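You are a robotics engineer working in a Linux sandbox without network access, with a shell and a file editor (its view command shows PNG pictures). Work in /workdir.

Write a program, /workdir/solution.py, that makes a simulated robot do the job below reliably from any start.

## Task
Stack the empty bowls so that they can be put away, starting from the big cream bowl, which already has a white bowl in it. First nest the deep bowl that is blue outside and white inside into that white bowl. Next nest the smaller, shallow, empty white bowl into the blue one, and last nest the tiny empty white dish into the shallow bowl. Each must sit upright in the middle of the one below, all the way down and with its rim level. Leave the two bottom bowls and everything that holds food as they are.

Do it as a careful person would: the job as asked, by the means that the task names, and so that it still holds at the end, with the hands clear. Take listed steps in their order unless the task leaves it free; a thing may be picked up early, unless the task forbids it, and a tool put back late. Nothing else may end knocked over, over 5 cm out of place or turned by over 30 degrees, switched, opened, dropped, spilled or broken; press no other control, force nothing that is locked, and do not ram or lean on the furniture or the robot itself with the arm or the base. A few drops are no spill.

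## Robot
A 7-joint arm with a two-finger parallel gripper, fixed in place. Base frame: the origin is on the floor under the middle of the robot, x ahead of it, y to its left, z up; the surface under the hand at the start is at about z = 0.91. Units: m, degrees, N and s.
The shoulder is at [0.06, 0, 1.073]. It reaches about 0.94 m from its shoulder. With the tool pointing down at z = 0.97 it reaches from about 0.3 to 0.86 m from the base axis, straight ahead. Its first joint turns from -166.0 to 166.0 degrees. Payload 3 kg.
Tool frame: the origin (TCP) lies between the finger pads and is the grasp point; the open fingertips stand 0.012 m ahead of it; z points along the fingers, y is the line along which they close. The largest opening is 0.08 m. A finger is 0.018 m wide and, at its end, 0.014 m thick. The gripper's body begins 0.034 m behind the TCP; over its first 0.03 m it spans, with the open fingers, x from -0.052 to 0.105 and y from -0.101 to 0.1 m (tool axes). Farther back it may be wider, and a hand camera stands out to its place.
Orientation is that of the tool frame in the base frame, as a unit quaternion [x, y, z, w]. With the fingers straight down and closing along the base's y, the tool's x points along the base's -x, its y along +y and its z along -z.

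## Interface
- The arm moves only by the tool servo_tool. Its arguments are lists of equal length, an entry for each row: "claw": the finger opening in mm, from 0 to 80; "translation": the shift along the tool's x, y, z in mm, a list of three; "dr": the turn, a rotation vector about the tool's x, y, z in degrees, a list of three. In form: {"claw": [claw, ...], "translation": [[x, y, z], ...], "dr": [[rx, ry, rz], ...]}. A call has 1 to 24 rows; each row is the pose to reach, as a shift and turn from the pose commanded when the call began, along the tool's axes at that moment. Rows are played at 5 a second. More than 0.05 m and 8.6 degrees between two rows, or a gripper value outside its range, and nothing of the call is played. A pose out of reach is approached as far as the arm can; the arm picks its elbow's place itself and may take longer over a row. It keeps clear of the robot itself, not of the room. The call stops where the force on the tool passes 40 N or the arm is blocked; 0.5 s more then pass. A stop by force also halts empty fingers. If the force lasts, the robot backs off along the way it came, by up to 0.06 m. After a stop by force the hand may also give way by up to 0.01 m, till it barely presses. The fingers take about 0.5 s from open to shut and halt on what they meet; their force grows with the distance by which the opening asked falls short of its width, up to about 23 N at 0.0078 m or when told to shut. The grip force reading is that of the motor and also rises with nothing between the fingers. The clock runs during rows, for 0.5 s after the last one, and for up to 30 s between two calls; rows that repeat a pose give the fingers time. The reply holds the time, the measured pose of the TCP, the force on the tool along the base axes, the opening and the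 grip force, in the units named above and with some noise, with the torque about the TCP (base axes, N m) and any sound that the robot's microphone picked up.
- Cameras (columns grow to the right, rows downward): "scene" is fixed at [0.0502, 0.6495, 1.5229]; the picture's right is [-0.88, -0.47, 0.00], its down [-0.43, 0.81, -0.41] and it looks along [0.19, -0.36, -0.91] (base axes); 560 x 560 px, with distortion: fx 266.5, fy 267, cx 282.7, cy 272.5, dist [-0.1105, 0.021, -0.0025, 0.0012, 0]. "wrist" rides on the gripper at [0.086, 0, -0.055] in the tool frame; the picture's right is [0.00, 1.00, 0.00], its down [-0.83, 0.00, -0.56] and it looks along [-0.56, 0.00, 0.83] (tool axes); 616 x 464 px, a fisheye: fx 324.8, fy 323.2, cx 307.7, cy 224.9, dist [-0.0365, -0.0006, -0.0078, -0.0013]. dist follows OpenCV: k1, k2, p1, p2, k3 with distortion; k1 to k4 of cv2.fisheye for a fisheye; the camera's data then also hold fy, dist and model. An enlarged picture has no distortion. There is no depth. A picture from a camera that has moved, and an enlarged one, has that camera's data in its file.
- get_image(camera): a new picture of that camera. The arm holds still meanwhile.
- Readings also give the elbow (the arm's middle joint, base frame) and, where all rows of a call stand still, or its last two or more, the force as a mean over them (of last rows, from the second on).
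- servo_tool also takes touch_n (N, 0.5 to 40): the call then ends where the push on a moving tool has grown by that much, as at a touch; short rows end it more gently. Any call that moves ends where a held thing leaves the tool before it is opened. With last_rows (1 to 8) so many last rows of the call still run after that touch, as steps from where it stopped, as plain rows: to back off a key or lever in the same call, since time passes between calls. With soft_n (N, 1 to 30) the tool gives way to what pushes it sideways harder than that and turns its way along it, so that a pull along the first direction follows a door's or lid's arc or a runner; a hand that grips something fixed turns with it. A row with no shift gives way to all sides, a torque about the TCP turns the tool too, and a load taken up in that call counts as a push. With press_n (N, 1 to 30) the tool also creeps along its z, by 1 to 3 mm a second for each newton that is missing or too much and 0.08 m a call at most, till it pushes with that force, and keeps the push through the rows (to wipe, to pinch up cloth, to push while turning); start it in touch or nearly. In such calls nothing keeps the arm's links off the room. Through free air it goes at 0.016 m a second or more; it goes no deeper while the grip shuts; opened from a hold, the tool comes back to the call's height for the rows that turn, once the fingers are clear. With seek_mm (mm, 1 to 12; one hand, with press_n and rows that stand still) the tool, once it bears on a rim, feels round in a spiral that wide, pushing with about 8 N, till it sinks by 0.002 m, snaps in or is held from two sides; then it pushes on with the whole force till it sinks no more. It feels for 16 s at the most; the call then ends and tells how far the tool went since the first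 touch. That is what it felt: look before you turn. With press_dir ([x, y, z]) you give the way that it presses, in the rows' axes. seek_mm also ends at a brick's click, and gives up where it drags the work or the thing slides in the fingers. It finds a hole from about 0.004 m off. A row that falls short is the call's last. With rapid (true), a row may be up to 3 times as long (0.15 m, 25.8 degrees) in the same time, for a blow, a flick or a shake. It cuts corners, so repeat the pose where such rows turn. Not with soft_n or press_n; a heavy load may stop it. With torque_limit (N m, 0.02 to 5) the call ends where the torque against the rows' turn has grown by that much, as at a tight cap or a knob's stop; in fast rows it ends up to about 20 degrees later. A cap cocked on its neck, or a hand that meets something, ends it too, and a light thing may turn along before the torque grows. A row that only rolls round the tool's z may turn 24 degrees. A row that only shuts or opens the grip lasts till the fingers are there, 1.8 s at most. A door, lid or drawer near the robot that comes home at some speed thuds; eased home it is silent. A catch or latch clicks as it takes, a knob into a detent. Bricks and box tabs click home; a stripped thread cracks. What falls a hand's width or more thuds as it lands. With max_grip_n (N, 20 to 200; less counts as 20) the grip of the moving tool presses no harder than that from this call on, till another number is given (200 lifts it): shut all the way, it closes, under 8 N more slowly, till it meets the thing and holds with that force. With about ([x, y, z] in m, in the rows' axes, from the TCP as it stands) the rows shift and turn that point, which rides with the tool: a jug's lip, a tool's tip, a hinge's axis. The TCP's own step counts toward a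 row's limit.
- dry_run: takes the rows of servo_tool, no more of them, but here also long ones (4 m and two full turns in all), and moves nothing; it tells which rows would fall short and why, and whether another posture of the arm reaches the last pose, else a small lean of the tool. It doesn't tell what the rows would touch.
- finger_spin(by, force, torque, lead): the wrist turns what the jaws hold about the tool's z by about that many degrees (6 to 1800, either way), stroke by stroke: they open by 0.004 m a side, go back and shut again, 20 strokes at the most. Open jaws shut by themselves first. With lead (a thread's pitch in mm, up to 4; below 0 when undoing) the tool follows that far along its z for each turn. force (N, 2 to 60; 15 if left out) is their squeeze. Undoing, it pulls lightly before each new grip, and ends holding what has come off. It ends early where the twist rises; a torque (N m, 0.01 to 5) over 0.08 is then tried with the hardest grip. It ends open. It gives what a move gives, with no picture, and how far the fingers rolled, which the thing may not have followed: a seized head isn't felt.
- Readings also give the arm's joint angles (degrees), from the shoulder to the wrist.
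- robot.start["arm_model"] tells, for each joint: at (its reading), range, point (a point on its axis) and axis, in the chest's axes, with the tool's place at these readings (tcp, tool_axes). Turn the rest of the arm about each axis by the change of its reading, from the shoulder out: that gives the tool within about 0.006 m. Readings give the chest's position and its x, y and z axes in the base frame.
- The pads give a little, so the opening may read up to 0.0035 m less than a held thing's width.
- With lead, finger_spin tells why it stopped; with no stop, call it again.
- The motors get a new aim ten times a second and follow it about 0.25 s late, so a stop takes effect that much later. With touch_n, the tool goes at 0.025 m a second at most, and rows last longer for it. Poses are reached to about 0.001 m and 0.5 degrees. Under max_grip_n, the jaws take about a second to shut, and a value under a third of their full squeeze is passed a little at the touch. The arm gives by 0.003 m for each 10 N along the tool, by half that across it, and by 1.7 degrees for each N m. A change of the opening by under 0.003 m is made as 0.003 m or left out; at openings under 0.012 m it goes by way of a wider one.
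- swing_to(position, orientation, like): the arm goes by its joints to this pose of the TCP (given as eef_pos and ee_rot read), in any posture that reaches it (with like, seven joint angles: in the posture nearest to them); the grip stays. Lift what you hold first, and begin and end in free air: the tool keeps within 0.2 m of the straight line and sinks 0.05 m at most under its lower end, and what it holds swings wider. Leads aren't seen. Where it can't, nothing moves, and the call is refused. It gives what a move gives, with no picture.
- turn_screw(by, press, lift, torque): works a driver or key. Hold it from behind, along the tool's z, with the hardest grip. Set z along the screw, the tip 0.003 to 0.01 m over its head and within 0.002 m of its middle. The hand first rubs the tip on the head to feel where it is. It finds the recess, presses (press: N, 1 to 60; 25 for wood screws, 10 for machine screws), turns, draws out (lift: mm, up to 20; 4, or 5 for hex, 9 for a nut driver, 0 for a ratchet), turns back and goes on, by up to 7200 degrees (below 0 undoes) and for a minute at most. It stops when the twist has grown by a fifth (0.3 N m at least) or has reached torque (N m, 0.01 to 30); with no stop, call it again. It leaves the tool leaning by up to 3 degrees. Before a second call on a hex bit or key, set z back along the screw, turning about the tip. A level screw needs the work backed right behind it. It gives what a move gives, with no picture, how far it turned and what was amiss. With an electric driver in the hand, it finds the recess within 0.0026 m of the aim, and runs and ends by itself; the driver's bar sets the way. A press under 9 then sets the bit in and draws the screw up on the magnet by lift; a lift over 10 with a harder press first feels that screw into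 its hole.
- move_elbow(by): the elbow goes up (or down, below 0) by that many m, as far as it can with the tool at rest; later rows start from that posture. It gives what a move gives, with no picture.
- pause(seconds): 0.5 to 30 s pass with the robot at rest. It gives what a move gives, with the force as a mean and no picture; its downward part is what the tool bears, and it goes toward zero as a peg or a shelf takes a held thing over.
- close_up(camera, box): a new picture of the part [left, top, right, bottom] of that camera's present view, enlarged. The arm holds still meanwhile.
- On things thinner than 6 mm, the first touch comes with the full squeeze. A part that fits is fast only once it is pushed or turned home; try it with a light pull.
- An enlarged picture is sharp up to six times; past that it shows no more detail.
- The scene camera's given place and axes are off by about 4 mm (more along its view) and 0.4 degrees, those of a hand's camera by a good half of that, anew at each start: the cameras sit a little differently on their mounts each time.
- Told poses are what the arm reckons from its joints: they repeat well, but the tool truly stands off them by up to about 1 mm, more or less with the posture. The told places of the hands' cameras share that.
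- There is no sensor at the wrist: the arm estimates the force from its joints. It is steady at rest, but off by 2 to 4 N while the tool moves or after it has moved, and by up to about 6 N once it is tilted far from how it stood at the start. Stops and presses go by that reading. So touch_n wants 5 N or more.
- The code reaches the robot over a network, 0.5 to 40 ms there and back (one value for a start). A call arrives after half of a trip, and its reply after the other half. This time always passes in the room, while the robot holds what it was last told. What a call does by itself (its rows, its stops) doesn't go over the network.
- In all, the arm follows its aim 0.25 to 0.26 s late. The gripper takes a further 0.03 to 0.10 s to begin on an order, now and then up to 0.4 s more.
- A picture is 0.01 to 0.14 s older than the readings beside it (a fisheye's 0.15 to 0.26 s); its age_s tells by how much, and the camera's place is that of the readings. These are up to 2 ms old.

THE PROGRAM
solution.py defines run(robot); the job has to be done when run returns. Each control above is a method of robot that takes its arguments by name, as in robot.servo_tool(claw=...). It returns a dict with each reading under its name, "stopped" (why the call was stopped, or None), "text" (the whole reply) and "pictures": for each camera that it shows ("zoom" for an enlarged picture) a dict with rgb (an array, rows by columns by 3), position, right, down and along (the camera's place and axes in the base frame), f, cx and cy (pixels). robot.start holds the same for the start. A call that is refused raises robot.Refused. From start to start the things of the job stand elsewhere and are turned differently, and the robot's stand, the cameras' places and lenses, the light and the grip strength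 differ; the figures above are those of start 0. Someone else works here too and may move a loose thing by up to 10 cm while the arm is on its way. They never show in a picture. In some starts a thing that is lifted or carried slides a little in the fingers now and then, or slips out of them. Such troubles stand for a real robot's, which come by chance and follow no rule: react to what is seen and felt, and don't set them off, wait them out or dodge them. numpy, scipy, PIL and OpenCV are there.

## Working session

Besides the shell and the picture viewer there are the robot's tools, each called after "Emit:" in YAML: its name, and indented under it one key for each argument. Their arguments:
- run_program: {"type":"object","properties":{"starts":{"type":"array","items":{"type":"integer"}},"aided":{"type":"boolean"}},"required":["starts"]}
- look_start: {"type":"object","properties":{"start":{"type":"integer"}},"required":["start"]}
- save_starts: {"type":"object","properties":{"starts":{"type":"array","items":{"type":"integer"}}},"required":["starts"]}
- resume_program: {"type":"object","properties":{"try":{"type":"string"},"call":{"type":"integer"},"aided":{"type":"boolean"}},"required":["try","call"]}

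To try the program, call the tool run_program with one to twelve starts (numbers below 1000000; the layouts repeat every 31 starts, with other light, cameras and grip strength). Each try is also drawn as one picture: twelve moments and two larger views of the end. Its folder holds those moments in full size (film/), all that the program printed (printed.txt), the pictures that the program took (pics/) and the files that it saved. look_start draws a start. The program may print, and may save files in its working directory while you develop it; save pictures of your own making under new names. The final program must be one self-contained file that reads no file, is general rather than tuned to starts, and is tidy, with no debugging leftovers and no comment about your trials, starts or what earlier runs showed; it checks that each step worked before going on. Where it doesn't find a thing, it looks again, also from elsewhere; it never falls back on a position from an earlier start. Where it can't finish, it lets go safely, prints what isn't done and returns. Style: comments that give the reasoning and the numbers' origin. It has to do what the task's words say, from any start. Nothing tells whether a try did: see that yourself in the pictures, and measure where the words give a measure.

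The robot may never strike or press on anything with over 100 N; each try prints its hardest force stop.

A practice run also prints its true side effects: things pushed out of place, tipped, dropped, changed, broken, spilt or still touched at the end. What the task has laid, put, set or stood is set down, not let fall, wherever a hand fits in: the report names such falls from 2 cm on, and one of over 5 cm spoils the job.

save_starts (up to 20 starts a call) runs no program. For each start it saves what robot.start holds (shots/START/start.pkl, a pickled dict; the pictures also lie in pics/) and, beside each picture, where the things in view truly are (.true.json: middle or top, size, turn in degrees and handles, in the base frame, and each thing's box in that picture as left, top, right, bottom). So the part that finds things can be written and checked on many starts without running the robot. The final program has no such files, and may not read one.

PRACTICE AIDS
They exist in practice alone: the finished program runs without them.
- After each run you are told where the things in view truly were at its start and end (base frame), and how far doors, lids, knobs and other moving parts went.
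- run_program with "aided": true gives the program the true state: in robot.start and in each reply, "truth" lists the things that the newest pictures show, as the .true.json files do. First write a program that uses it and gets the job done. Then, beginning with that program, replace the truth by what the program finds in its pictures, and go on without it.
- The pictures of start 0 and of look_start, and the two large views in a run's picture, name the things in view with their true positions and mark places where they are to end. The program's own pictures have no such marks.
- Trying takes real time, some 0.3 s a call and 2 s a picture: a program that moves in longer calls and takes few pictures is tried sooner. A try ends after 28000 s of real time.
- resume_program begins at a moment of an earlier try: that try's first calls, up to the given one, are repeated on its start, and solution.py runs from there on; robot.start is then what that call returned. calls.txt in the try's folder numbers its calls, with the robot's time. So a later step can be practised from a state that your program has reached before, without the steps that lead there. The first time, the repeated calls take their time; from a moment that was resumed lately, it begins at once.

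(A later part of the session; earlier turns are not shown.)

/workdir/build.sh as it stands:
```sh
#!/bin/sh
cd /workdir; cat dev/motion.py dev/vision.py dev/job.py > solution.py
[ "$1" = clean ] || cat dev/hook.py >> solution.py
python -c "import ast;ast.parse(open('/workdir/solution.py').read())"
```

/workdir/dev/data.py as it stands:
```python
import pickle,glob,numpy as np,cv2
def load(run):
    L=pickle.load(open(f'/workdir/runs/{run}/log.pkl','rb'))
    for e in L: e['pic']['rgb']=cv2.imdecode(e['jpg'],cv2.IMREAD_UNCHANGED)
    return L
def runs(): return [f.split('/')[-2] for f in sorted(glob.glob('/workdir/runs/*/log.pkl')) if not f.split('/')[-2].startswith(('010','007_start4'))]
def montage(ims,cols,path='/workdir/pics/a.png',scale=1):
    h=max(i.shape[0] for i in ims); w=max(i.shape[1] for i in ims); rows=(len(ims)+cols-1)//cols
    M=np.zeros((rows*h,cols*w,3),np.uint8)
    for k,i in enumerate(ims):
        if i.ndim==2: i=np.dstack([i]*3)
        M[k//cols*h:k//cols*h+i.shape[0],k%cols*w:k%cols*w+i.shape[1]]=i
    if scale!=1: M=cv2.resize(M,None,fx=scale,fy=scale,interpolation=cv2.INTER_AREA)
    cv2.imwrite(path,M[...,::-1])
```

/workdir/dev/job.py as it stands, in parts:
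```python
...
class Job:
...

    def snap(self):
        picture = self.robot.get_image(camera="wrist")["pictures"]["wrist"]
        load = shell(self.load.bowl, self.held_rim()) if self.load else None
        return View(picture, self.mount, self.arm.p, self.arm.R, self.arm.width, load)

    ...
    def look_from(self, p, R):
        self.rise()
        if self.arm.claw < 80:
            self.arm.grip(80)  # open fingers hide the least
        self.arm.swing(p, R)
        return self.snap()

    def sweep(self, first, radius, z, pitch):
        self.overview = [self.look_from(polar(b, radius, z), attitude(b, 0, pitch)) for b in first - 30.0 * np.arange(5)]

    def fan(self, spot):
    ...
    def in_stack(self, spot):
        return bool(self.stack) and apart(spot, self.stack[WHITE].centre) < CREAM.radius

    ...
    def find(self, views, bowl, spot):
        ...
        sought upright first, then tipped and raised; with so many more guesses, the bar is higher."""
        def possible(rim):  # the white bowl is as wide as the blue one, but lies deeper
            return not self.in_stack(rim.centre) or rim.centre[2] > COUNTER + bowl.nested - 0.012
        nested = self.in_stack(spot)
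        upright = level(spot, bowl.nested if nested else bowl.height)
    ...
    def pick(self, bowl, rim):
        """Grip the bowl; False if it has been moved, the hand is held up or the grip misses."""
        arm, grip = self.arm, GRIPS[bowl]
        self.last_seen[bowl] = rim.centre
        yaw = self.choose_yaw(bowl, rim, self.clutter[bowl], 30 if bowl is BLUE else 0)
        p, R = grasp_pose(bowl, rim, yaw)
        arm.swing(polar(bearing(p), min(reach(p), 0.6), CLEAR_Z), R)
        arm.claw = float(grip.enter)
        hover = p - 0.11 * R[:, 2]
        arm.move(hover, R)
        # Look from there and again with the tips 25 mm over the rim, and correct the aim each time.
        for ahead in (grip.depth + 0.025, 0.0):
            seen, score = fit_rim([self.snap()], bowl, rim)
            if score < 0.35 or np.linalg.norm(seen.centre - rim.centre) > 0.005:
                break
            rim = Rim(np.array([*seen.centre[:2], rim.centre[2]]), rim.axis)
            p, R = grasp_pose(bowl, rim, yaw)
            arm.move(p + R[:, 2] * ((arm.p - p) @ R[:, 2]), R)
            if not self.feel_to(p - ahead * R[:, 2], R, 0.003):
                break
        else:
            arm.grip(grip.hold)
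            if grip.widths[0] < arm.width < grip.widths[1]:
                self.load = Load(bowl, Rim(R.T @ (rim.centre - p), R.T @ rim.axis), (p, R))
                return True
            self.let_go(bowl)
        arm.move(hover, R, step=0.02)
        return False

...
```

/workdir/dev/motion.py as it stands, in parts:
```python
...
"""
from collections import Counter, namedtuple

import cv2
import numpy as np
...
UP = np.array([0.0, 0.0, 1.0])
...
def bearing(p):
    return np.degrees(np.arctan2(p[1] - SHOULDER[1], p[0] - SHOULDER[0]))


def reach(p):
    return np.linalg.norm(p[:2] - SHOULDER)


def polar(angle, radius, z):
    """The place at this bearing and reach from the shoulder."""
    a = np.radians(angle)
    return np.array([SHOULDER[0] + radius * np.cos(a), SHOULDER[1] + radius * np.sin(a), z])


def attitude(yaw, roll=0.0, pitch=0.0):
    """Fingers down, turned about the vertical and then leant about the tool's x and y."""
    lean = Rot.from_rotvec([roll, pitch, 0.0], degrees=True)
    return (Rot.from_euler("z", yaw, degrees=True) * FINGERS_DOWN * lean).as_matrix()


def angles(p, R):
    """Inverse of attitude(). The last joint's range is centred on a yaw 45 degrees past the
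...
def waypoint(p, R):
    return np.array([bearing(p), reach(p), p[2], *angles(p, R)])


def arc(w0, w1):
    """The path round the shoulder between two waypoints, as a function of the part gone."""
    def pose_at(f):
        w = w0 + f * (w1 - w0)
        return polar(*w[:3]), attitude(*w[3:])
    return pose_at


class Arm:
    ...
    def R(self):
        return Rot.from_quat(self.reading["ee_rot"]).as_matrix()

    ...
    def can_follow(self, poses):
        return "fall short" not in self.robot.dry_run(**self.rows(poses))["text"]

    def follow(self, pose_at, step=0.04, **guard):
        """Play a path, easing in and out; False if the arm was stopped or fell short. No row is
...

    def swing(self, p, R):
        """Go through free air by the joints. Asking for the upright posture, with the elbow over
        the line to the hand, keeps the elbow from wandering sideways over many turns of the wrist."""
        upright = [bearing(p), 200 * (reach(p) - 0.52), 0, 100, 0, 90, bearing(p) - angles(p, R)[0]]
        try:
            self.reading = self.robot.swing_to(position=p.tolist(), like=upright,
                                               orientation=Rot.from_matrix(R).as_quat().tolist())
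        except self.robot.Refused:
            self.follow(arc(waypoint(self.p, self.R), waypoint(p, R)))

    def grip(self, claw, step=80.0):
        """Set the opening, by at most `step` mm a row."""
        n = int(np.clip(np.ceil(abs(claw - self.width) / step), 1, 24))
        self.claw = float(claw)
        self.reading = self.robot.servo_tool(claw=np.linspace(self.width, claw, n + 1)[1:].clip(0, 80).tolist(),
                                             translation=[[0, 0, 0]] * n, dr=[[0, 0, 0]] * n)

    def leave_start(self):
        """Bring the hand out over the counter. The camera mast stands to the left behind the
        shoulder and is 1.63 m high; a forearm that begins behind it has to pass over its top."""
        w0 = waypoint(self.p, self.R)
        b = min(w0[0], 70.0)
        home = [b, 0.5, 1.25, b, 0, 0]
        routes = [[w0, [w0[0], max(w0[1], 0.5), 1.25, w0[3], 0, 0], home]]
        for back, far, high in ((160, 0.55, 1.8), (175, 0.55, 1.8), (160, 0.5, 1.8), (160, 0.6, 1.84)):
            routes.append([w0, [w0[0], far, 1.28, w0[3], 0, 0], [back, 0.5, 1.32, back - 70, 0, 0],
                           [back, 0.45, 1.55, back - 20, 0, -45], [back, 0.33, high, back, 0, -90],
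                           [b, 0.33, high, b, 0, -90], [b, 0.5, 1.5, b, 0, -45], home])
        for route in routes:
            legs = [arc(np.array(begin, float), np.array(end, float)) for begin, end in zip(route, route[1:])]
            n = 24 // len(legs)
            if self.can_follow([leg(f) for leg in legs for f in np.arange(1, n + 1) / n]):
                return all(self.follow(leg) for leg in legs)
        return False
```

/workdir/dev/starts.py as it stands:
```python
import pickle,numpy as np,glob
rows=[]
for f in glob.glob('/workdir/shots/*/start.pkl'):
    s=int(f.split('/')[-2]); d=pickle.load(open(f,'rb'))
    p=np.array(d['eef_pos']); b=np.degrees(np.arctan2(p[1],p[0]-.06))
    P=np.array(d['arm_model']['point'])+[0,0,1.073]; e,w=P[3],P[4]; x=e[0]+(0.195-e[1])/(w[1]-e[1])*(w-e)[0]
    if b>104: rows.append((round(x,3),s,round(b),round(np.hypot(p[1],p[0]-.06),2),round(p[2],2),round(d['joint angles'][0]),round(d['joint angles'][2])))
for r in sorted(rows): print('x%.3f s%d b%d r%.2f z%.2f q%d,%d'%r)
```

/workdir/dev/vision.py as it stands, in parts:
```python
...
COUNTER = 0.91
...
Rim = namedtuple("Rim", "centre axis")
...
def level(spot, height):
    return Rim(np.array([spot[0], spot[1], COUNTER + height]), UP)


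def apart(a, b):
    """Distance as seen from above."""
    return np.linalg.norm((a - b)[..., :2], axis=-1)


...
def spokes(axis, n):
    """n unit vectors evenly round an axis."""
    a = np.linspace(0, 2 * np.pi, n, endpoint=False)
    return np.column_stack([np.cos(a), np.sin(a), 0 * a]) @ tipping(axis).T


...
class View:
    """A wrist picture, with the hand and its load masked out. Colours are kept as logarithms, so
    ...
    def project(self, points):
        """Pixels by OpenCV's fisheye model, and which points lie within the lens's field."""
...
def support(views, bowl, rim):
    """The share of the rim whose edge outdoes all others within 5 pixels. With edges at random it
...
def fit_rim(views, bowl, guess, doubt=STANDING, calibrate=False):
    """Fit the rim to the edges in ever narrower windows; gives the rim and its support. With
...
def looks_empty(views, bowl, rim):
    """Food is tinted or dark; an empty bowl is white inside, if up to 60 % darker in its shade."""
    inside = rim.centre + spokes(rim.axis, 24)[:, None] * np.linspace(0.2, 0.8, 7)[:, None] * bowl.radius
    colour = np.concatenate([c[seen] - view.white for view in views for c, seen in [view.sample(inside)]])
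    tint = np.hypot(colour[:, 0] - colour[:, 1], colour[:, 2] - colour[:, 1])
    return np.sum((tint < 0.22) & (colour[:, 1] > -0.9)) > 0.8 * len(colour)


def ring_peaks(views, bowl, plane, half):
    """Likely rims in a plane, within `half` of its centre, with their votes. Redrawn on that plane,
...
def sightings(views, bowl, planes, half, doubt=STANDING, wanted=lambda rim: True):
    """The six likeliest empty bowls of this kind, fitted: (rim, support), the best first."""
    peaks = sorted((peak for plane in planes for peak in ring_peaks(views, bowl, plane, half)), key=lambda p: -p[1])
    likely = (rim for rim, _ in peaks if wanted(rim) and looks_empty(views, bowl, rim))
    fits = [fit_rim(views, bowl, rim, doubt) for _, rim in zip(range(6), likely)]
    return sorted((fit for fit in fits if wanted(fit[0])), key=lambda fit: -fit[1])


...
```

```bash
cd /workdir && grep -A14 "leads sh" runs/023_start17/notes.txt | cut -c1-190; cat > dev/vl.py <<'E'
import sys; sys.path.insert(0,'/workdir/dev')
from data import *
for f in ('motion','vision','job'): exec(open(f'/workdir/dev/{f}.py').read())
KB={'cream':CREAM,'white':WHITE,'blue':BLUE,'sh':SHALLOW,'dish':DISH}
FULL={'cream':.1,'white':.068,'blue':.068,'sh':.041,'dish':.025}
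def tilt(axis): return np.degrees(np.arccos(min(axis[2], 1.0)))
def mkview(e,mount=None):
    s=e['state']
    return View(e['pic'],e['mount'].copy() if mount is None else mount,np.array(s['eef_pos']),Rot.from_quat(s['ee_rot']).as_matrix(),1000*s['grip_width'])
def true_rim(e,k):
    return Rim(np.array(e['known'][k]['centre'])+[0,0,KB[k].height-FULL[k]/2],UP)
def draw(e,v,rims,box=None,z=3):
    im=e['pic']['rgb']; P=[v.project(r.centre+b.radius*spokes(r.axis,48))[0] for b,r in rims]
    if box is None:
        c=P[0].mean(0); h=int(np.ptp(P[0],axis=0).max()*.75); box=(int(c[0])-h,int(c[1])-h,2*h)
    M=np.float32([[z,0,-z*box[0]+(z-1)/2],[0,z,-z*box[1]+(z-1)/2]]); out=cv2.warpAffine(im,M,(int(box[2]*z),)*2,flags=cv2.INTER_CUBIC)
    for p,col in zip(P,[(0,255,0),(255,0,0),(0,0,255)]):
        for q in p: cv2.circle(out,tuple(int(round(x)) for x in M@[*q,1]),1,col,-1)
    return out
E
python - <<'E'
exec(open('/workdir/dev/vl.py').read())
L=load('023_start17')
es=[e for e in L if e['tag']=='inspect_sh'][:3]
vs=[mkview(e) for e in es]; t=true_rim(es[0],'sh'); print(t)
for r,s in sightings(vs,SHALLOW,[level(t.centre,SHALLOW.height)],.12)[:3]: print(r.centre.round(4),round(s,2),[round(support([v],SHALLOW,r),2) for v in vs],looks_empty(vs,SHALLOW,r))
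r,s=fit_rim(vs,SHALLOW,t); print('from truth',r.centre.round(4),s,[round(support([v],SHALLOW,r),2) for v in vs],looks_empty(vs,SHALLOW,r))
print([(p[0].centre.round(3),round(p[1],2)) for p in sorted(ring_peaks(vs,SHALLOW,t,.12),key=lambda p:-p[1])[:4]])
montage([draw(e,v,[(SHALLOW,t)]) for e,v in zip(es,vs)],3)
E
```

```text
  89.6 #21 leads sh -> [[0.1, 0.708, 0.953],[0.109, 0.707, 0.953],[0.316, -0.19, 0.95],[0.498, 0.244, 0.95]] 
  97.6    sight sh 3 1 [[Rim([0.105, 0.712, 0.951],0.0),0.40],[Rim([0.039, 0.887, 0.95],0.0),0.25]]
  97.6    sight sh 3 114 [[Rim([0.105, 0.718, 0.935],7.3),0.53],[Rim([0.105, 0.717, 0.938],5.3),0.52]]
  97.6 #24 inspect sh [0.1, 0.708, 0.953] -> Rim([0.105, 0.718, 0.935],7.3) [0.1054, 0.7182, 0.9355] tilt 7.3 err [8.6, 8.2, -14.4] true tilt 0
  97.6 #24 misfit sh Rim([0.105, 0.718, 0.935],7.3) -> 78.45 
  97.6 #24 choose_yaw sh Rim([0.105, 0.718, 0.935],7.3) .. 0 -> 106.38 
 103.7    fit sh 1 [0.1022, 0.7156, 0.9368] tilt 7.3 err [5.4, 5.7, -13.0] true tilt 0 0.49
 104.8 MOVED sh [0.099, 0.711, 0.931] [0.075, 0.648, 0.931] 0 tcp [0.0903, 0.7098, 1.037]
 109.7 #25 feel_to [0.098, 0.714, 0.972] .. 0.00 -> True w 55.4 tcp [0.0975, 0.713, 0.9726]
 109.7    fit sh 1 [0.1022, 0.7156, 0.9355] tilt 7.3 err [29.4, 68.7, -14.4] true tilt 0 0.05
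 111.7 #26 pick sh Rim([0.105, 0.718, 0.935],7.3) -> False w 55.4 tcp [0.0939, 0.7133, 1.0385]
 119.7    sight sh 3 1 [[Rim([0.077, 0.652, 0.948],0.0),0.54],[Rim([0.032, 0.899, 0.95],0.0),0.27]]
 119.7    sight sh 3 114 [[Rim([0.076, 0.652, 0.946],3.7),0.59],[Rim([0.074, 0.656, 0.933],9.0),0.59]]
 119.7 #29 inspect sh [0.105, 0.718, 0.935] -> Rim([0.076, 0.652, 0.946],3.7) [0.0765, 0.6518, 0.9457] tilt 3.7 err [1.9, 4.9, -4.3] true tilt 0
 119.7 #29 misfit sh Rim([0.076, 0.652, 0.946],3.7) -> 71.24 
Rim(centre=array([0.099, 0.711, 0.95 ]), axis=array([0., 0., 1.]))
[0.1033 0.7139 0.9473] 0.42 [np.float64(0.48), np.float64(0.2), np.float64(0.59)] True
[0.0399 0.8908 0.9491] 0.25 [np.float64(0.27), np.float64(0.27), np.float64(0.2)] True
[-0.0261  0.6554  0.9501] 0.16 [np.float64(0.16), np.float64(0.18), np.float64(0.14)] True
from truth [0.0993 0.7101 0.9519] 0.41024778115789107 [np.float64(0.84), np.float64(0.2), np.float64(0.18)] True
[(array([0.104, 0.711, 0.95 ]), np.float32(0.44)), (array([-0.036,  0.701,  0.95 ]), np.float32(0.19)), (array([-0.026,  0.656,  0.95 ]), np.float32(0.18)), (array([0.039, 0.891, 0.95 ]), np.float32(0.17))]
```

View /workdir/pics/a.png

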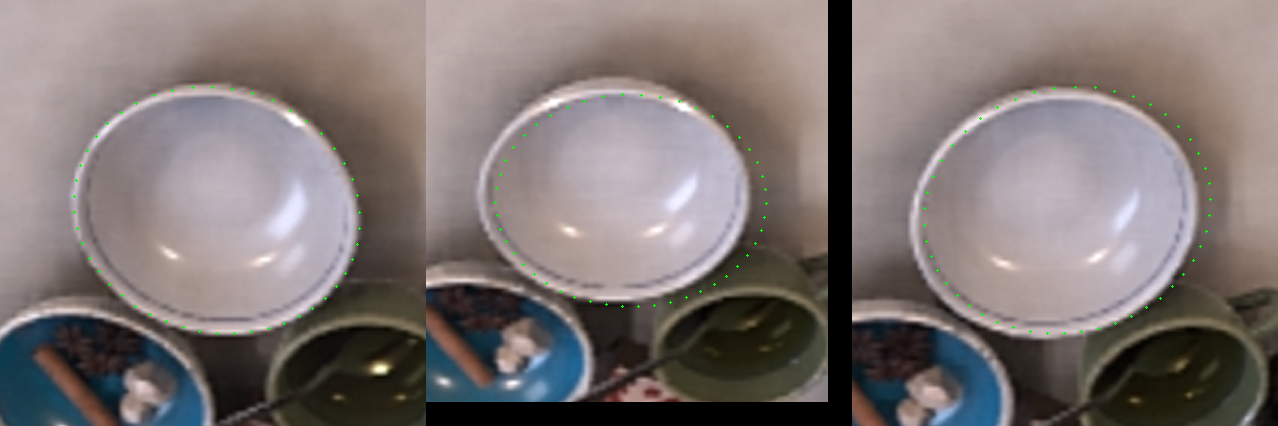

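```bash
cd /workdir && python - <<'E'
exec(open('/workdir/dev/vl.py').read())
for run in ['023_start17','023_start11','023_start12','023_start14','023_start19','023_start16']:
    L=load(run); out=[]
    for k in ('blue','sh','dish'):
        es=[e for e in L if e['tag']=='inspect_'+k][:3]
        for e in es:
            v=mkview(e); t=true_rim(e,k); r,s=fit_rim([v],KB[k],t,(0.0002,0.001))
            r,s=fit_rim([v],KB[k],r,(0.0002,0.001))
            out.append(f"{e['pic']['age_s']:.2f}:{1000*apart(r.centre,t.centre):.1f}")
    print(run,*out)
print({k:v for k,v in L[14]['pic'].items() if k not in('rgb',)})
E
sed -n 52,66p runs/023_start17/calls.txt | tr '\n' ';'; sed -n 52,66p runs/023_start11/calls.txt | tr '\n' ';'
```

```text
023_start17 0.24:1.6 0.24:1.7 0.23:2.7 0.24:0.8 0.26:1.3 0.26:6.1 0.24:0.7 0.25:2.1 0.24:4.3
023_start11 0.18:0.9 0.18:1.2 0.19:0.7 0.18:1.3 0.17:3.9 0.17:2.8 0.16:1.3 0.16:2.3 0.17:2.9
023_start12 0.18:0.2 0.20:2.0 0.20:2.0 0.20:3.2 0.18:2.3 0.18:1.8 0.18:0.8 0.20:1.9 0.18:0.8
023_start14 0.20:0.9 0.20:1.7 0.21:2.0 0.22:1.3 0.20:0.5 0.21:3.2 0.21:0.7 0.20:2.8 0.21:3.4
023_start19 0.21:0.3 0.19:1.0 0.18:1.3 0.21:2.2 0.18:2.5 0.19:3.4 0.19:1.5 0.21:2.2 0.18:3.4
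023_start16 0.21:1.2 0.20:2.4 0.20:2.4 0.18:2.4 0.20:3.7 0.21:3.4 0.20:1.9 0.18:3.5 0.19:3.4
{'position': array([0.1859, 0.3552, 1.2892]), 'right': array([-0.9892,  0.1467,  0.0042]), 'down': array([0.1355, 0.9024, 0.4091]), 'along': array([ 0.0561,  0.4053, -0.9125]), 'f': 324.8, 'cx': 307.7, 'cy': 224.9, 'fy': 323.2, 'dist': array([-0.0365, -0.0006, -0.0078, -0.0013]), 'model': 'fisheye', 'age_s': 0.198}
52 73.2 s servo_tool;53 74.1 s servo_tool;54 76.4 s servo_tool;55 77.7 s servo_tool;56 79.6 s servo_tool;57 80.7 s servo_tool;58 82.5 s swing_to;59 82.5 s get_image;60 86.2 s swing_to;61 86.2 s get_image;62 89.6 s swing_to;63 89.6 s get_image;64 95.3 s swing_to;65 95.3 s get_image;66 96.5 s swing_to;52 77.2 s servo_tool;53 78.2 s servo_tool;54 80.5 s servo_tool;55 81.9 s servo_tool;56 83.8 s servo_tool;57 85.0 s servo_tool;58 87.8 s swing_to;59 87.8 s get_image;60 91.3 s swing_to;61 91.3 s get_image;62 95.1 s swing_to;63 95.1 s get_image;64 97.9 s swing_to;65 98.0 s get_image;66 99.2 s swing_to;
```

```bash
cd /workdir && grep -E "dish|stop" runs/023_start19/notes.txt | sed -n 4,22p | cut -c1-180; python - <<'E'
s=open('/workdir/dev/motion.py').read()
a=s.index('    def swing(self, p, R):'); b=s.index('    def grip(self')
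s=s[:a]+'''    def take(self, route):
        """Follow arcs through these waypoints, if a dry run finds no fault with them."""
        route = np.array([waypoint(self.p, self.R), *route], float)
        legs = [arc(*ends) for ends in zip(route, route[1:])]
        n = 24 // len(legs)
        return (self.can_follow([leg(f) for leg in legs for f in np.arange(1, n + 1) / n])
                and all(self.follow(leg) for leg in legs))

    def swing(self, p, R):
        """Go through free air by the joints. Asking for the upright posture, with the elbow over
        the line to the hand, keeps the elbow from wandering sideways over many turns of the wrist."""
        upright = [bearing(p), 200 * (reach(p) - 0.52), 0, 100, 0, 90, bearing(p) - angles(p, R)[0]]
        try:
            self.reading = self.robot.swing_to(position=p.tolist(), like=upright,
                                               orientation=Rot.from_matrix(R).as_quat().tolist())
        except self.robot.Refused:
            return self.take([waypoint(p, R)])
        return not self.reading["stopped"]

'''+s[b:]
a=s.index('    def leave_start(self):')
s=s[:a]+'''    def leave_start(self):
        """Bring the hand out over the counter. A mast 1.63 m high stands at a bearing of about 135
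        degrees. A forearm that begins behind it has to draw back, reach up and pass over its top."""
        b = min(bearing(self.p), 70.0)
        for back, far, high in product((175, 160), (0.55, 0.6, 0.5), (1.8, 1.86)):
            if self.swing(polar(b, 0.5, 1.25), attitude(b)):
                return True
            if self.take([[140, far, min(self.p[2] + 0.02, 1.32), 0, 0, 0], [back, 0.5, 1.32, back - 70, 0, 0],
                          [back, 0.45, 1.55, back - 20, 0, -45], [back, 0.33, high, back, 0, -90],
                          [b, 0.33, high, b, 0, -90], [b, 0.5, 1.5, b, 0, -45], [b, 0.5, 1.25, b, 0, 0]]):
                return True
        return False


'''
s=s.replace("from collections import Counter, namedtuple\n","from collections import Counter, namedtuple\nfrom itertools import product\n")
open('/workdir/dev/motion.py','w').write(s)
s=open('/workdir/dev/job.py').read()
s=s.replace('''    def snap(self):
        picture''','''    def snap(self):
        """A picture is up to 0.26 s older than its readings, so the arm first has to come to rest."""
        self.arm.reading = self.robot.pause(seconds=0.5)
        picture''')
s=s.replace('''        def possible(rim):  # the white bowl is as wide as the blue one, but lies deeper
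            return not self.in_stack(rim.centre) or rim.centre[2] > COUNTER + bowl.nested - 0.012
''','''        def possible(rim):  # no lower than it can stand; this tells the white bowl from the blue one
            return rim.centre[2] > COUNTER + (bowl.nested if self.in_stack(rim.centre) else bowl.height) - 0.008
''')
s=s.replace('''        self.overview = [self.look_from(polar(b, radius, z), attitude(b, 0, pitch)) for b in first - 30.0 * np.arange(5)]
''','''        bearings = first - 30.0 * np.arange(5)
        self.overview = [self.look_from(polar(b, radius, z), attitude(b, 0, pitch)) for b in bearings]
''')
open('/workdir/dev/job.py','w').write(s)
E
./build.sh
```

```text
 143.9 stop [0.3487, 0.3498, 0.9846] [2.1, 2.9, 0.0] w 0.0742 stopped in row 13: the force on the tool changed by as much 
 164.3 #30 leads dish -> [[0.255, 0.567, 0.936],[0.258, 0.568, 0.936],[0.261, 0.565, 0.935]] 
 173.7    sight dish 3 1 [[Rim([0.257, 0.569, 0.933],0.0),0.84],[Rim([0.232, 0.653, 0.934],0.0),0.17]]
 173.7 #33 inspect dish [0.255, 0.567, 0.936] -> Rim([0.257, 0.569, 0.934],0.0) [0.2573, 0.5693, 0.9335] tilt 0.0 err [2.3, -0.7, -0.5] true tilt 0
 173.7 #33 misfit dish Rim([0.257, 0.569, 0.934],0.0) -> 47.56 
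 173.7 #33 choose_yaw dish Rim([0.257, 0.569, 0.934],0.0) .. 0 -> -39.11 
 180.4    fit dish 1 [0.2556, 0.5687, 0.9339] tilt 0.0 err [0.6, -1.3, -0.1] true tilt 0 0.75
 187.7    fit dish 1 [0.258, 0.5676, 0.9317] tilt 0.0 err [3.0, -2.4, -2.3] true tilt 0 0.74
 197.6 #35 pick dish Rim([0.257, 0.569, 0.934],0.0) -> True w 38.8 tcp [0.2585, 0.5671, 0.9361]
 201.7 #35 choose_yaw dish Rim([0.347, 0.349, 0.98],0.0) .. 0.00 -> 50.54 
 206.2 #36 stack_shift dish -> [0.0, 0.0, 0.0] held [0.3485, 0.3492, 1.0605] tilt 0.3 err [2.6, 2.2, 1.5] true tilt 2 w 41.3
 211.1 stop [0.3478, 0.3496, 0.985] [0.2, -0.4, 0.2] w 0.0423 stopped in row 11: the force on the tool changed by as much 
 218.2 #36 let_go dish -> None w 21.3 tcp [0.3474, 0.3487, 1.0365]
 231.9    sight dish 3 1 [[Rim([0.35, 0.344, 0.981],0.7),0.85],[Rim([0.334, 0.334, 0.982],6.0),0.28]]
 231.9 #39 inspect dish [0.347, 0.349, 0.98] -> Rim([0.35, 0.344, 0.981],0.7) [0.3504, 0.3443, 0.9806] tilt 0.7 err [0.5, -0.6, 0.6] true tilt 1
 231.9 #39 misfit dish Rim([0.35, 0.344, 0.981],0.7) -> 1.17 
 231.9 #39 choose_yaw dish Rim([0.35, 0.344, 0.981],0.7) .. 0 -> 59.85 
 239.0    fit dish 1 [0.3504, 0.3438, 0.9807] tilt 0.7 err [0.5, -1.1, 0.7] true tilt 1 0.89
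 246.3    fit dish 1 [0.35, 0.3436, 0.9798] tilt 0.7 err [0.0, -1.2, -0.2] true tilt 1 0.75
```

```bash
cd /workdir && python - <<'E'
exec(open('/workdir/dev/vl.py').read())
import collections
D=collections.defaultdict(list)
for run in [r for r in runs() if r[:3] in('017','022','023')]:
    L=load(run)
    for k in ('blue','sh','dish'):
        es=[e for e in L if e['tag']=='pick_'+k][:2]
        if len(es)<2: continue
        for i,e in enumerate(es):
            v=mkview(e); t=true_rim(e,k); R=attitude(angles(np.array(e['state']['eef_pos']),Rot.from_quat(e['state']['ee_rot']).as_matrix())[0])
            if abs(t.centre[2]-COUNTER-KB[k].height)>.003 or apart(t.centre,true_rim(es[0],k).centre)>.003: continue
            for name,d in (('standing',STANDING),('tight',(0.0002,0.001))):
                r,s=fit_rim([v],KB[k],level(t.centre,KB[k].height),d)
                D[k,i,name].append([*(1000*R.T@(r.centre-t.centre)),s])
for k,v in sorted(D.items()):
    v=np.array(v); print(k,len(v),'mean',v.mean(0).round(2),'sd',v.std(0).round(2),'max',np.abs(v[:,:2]).max(0).round(1),'min s',v[:,3].min().round(2))
E
```

```text
('blue', 0, 'standing') 18 mean [-0.97  0.27  0.72  0.73] sd [0.68 0.81 0.55 0.05] max [2.2 1.8] min s 0.58
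('blue', 0, 'tight') 18 mean [-0.64  0.57  0.04  0.68] sd [0.98 0.92 0.03 0.07] max [1.9 2.2] min s 0.54
('blue', 1, 'standing') 15 mean [-1.42  0.36  0.84  0.72] sd [0.88 0.84 0.56 0.06] max [3.2 2.5] min s 0.58
('blue', 1, 'tight') 15 mean [-1.4   1.1   0.05  0.63] sd [0.91 1.01 0.03 0.07] max [3.2 2.9] min s 0.5
('dish', 0, 'standing') 18 mean [-0.95 -0.34  1.03  0.85] sd [0.54 0.77 0.61 0.04] max [2.  1.2] min s 0.75
('dish', 0, 'tight') 18 mean [-0.74 -0.29  0.53  0.82] sd [0.66 0.74 0.04 0.04] max [1.8 1.2] min s 0.75
('dish', 1, 'standing') 18 mean [-0.68 -0.16  1.97  0.72] sd [0.59 0.73 0.42 0.07] max [2.3 1.5] min s 0.52
('dish', 1, 'tight') 18 mean [ 0.   -0.09  0.53  0.63] sd [0.64 0.62 0.01 0.1 ] max [1.4 1.9] min s 0.42
('sh', 0, 'standing') 18 mean [-0.54 -0.26  1.38  0.87] sd [0.71 0.83 0.38 0.02] max [1.7 1.5] min s 0.84
('sh', 0, 'tight') 18 mean [-0.26 -0.14  0.6   0.81] sd [0.69 0.86 0.03 0.04] max [1.3 1.5] min s 0.73
('sh', 1, 'standing') 16 mean [-0.7   0.07  1.32  0.85] sd [0.71 0.71 0.44 0.03] max [1.7 1.4] min s 0.77
('sh', 1, 'tight') 16 mean [-0.42  0.4   0.58  0.74] sd [0.7  0.81 0.04 0.07] max [1.3 1.8] min s 0.57
```

```bash
cd /workdir && python - <<'E'
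s=open('/workdir/dev/job.py').read()
s=s.replace('''        # Look from there and again with the tips 25 mm over the rim, and correct the aim each time.
''','''        # Look from there and again with the tips 25 mm over the rim. A close view is about as good
        # as the estimate so far, so the two are averaged.
''')
s=s.replace("rim = Rim(np.array([*seen.centre[:2], rim.centre[2]]), rim.axis)","rim = Rim(rim.centre + (seen.centre - rim.centre) * [0.5, 0.5, 0], rim.axis)")
open('/workdir/dev/job.py','w').write(s)
E
./build.sh
```

```text
(no output)
```

Emit:
run_program:
  starts: [2205]
  aided: true

```text
start 2205: the program ran to its end; ended at 296 s after 193 calls; force stops 0; side effects: none; picture: runs/031_start2205/film.png
truly, at the start (base frame, m): cereal bowl middle [0.042, 0.54, 0.944], turned -64.0 degrees; rice bowl top [0.346, 0.417, 0.926], turned -45.0 degrees; small white bowl middle [0.135, 0.746, 0.931], turned -45.0 degrees; rice bowl top [0.042, 0.54, 0.918], turned -64.0 degrees; sauce dish middle [0.218, 0.598, 0.923], turned -16.0 degrees; white bowl top [0.135, 0.746, 0.916], turned -45.0 degrees; spring onion piece middle [-0.343, 0.559, 0.954], turned 22.0 degrees; front right burner knob middle [-0.248, 0.477, 0.866], turned to 180.0 degrees (shut 0.0, open 270.0); spring onion piece middle [-0.358, 0.559, 0.955], turned 28.0 degrees; peeled chestnut middle [-0.111, 0.742, 0.963], turned -159.0 degrees; ginger slice middle [-0.375, 0.544, 0.952], turned -45.0 degrees; peeled chestnut middle [-0.135, 0.734, 0.944], turned 141.0 degrees; spring onion piece middle [-0.377, 0.564, 0.956], turned -164.0 degrees; peeled chestnut middle [-0.123, 0.764, 0.973], turned 136.0 degrees; peeled chestnut middle [-0.087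, 0.746, 0.952], turned -143.0 degrees; clay pot middle [-0.389, 0.601, 0.993], turned -45.0 degrees
truly, at the end (base frame, m): cereal bowl middle [0.348, 0.418, 0.977], turned -75.0 degrees; rice bowl top [0.347, 0.417, 0.926], turned -45.0 degrees; small white bowl middle [0.348, 0.418, 0.971], turned -73.0 degrees; rice bowl top [0.348, 0.418, 0.951], turned -75.0 degrees; sauce dish middle [0.349, 0.418, 0.969], turned 75.0 degrees; white bowl top [0.348, 0.418, 0.957], turned -73.0 degrees; lid middle [0.557, 0.362, 1.093], turned -45.0 degrees; serving bowl middle [0.346, 0.417, 0.96], turned -45.0 degrees; cereal bowl middle [0.347, 0.417, 0.952], turned -45.0 degrees; soy sauce bottle middle [0.557, 0.362, 1.004], turned -45.0 degrees; dial middle [0.651, 0.41, 0.958], turned to 0.0 degrees (shut 0.0, open 355.0); goji berry dish middle [0.4, 0.718, 0.928], turned -45.0 degrees; kitchen timer middle [0.651, 0.41, 0.927], turned -35.0 degrees
truly, parts that move: front right burner knob turns from 0 (shut) to 270 (open) degrees: 180 at the start, 180 to 180 on the way, 180 at the end; dial turns from 0 (shut) to 355 (open) degrees: 0 at the start, 0 to 0 on the way, 0 at the end; kitchen scale tare button slides from 0 (shut) to 2 (open) mm: -0 at the start, -0 to -0 on the way, -0 at the end; cutlery drawer slides from 0 (shut) to 420 (open) mm: 0 at the start, 0 to 0 on the way, 0 at the end
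Done: all three bowls are nested.
```

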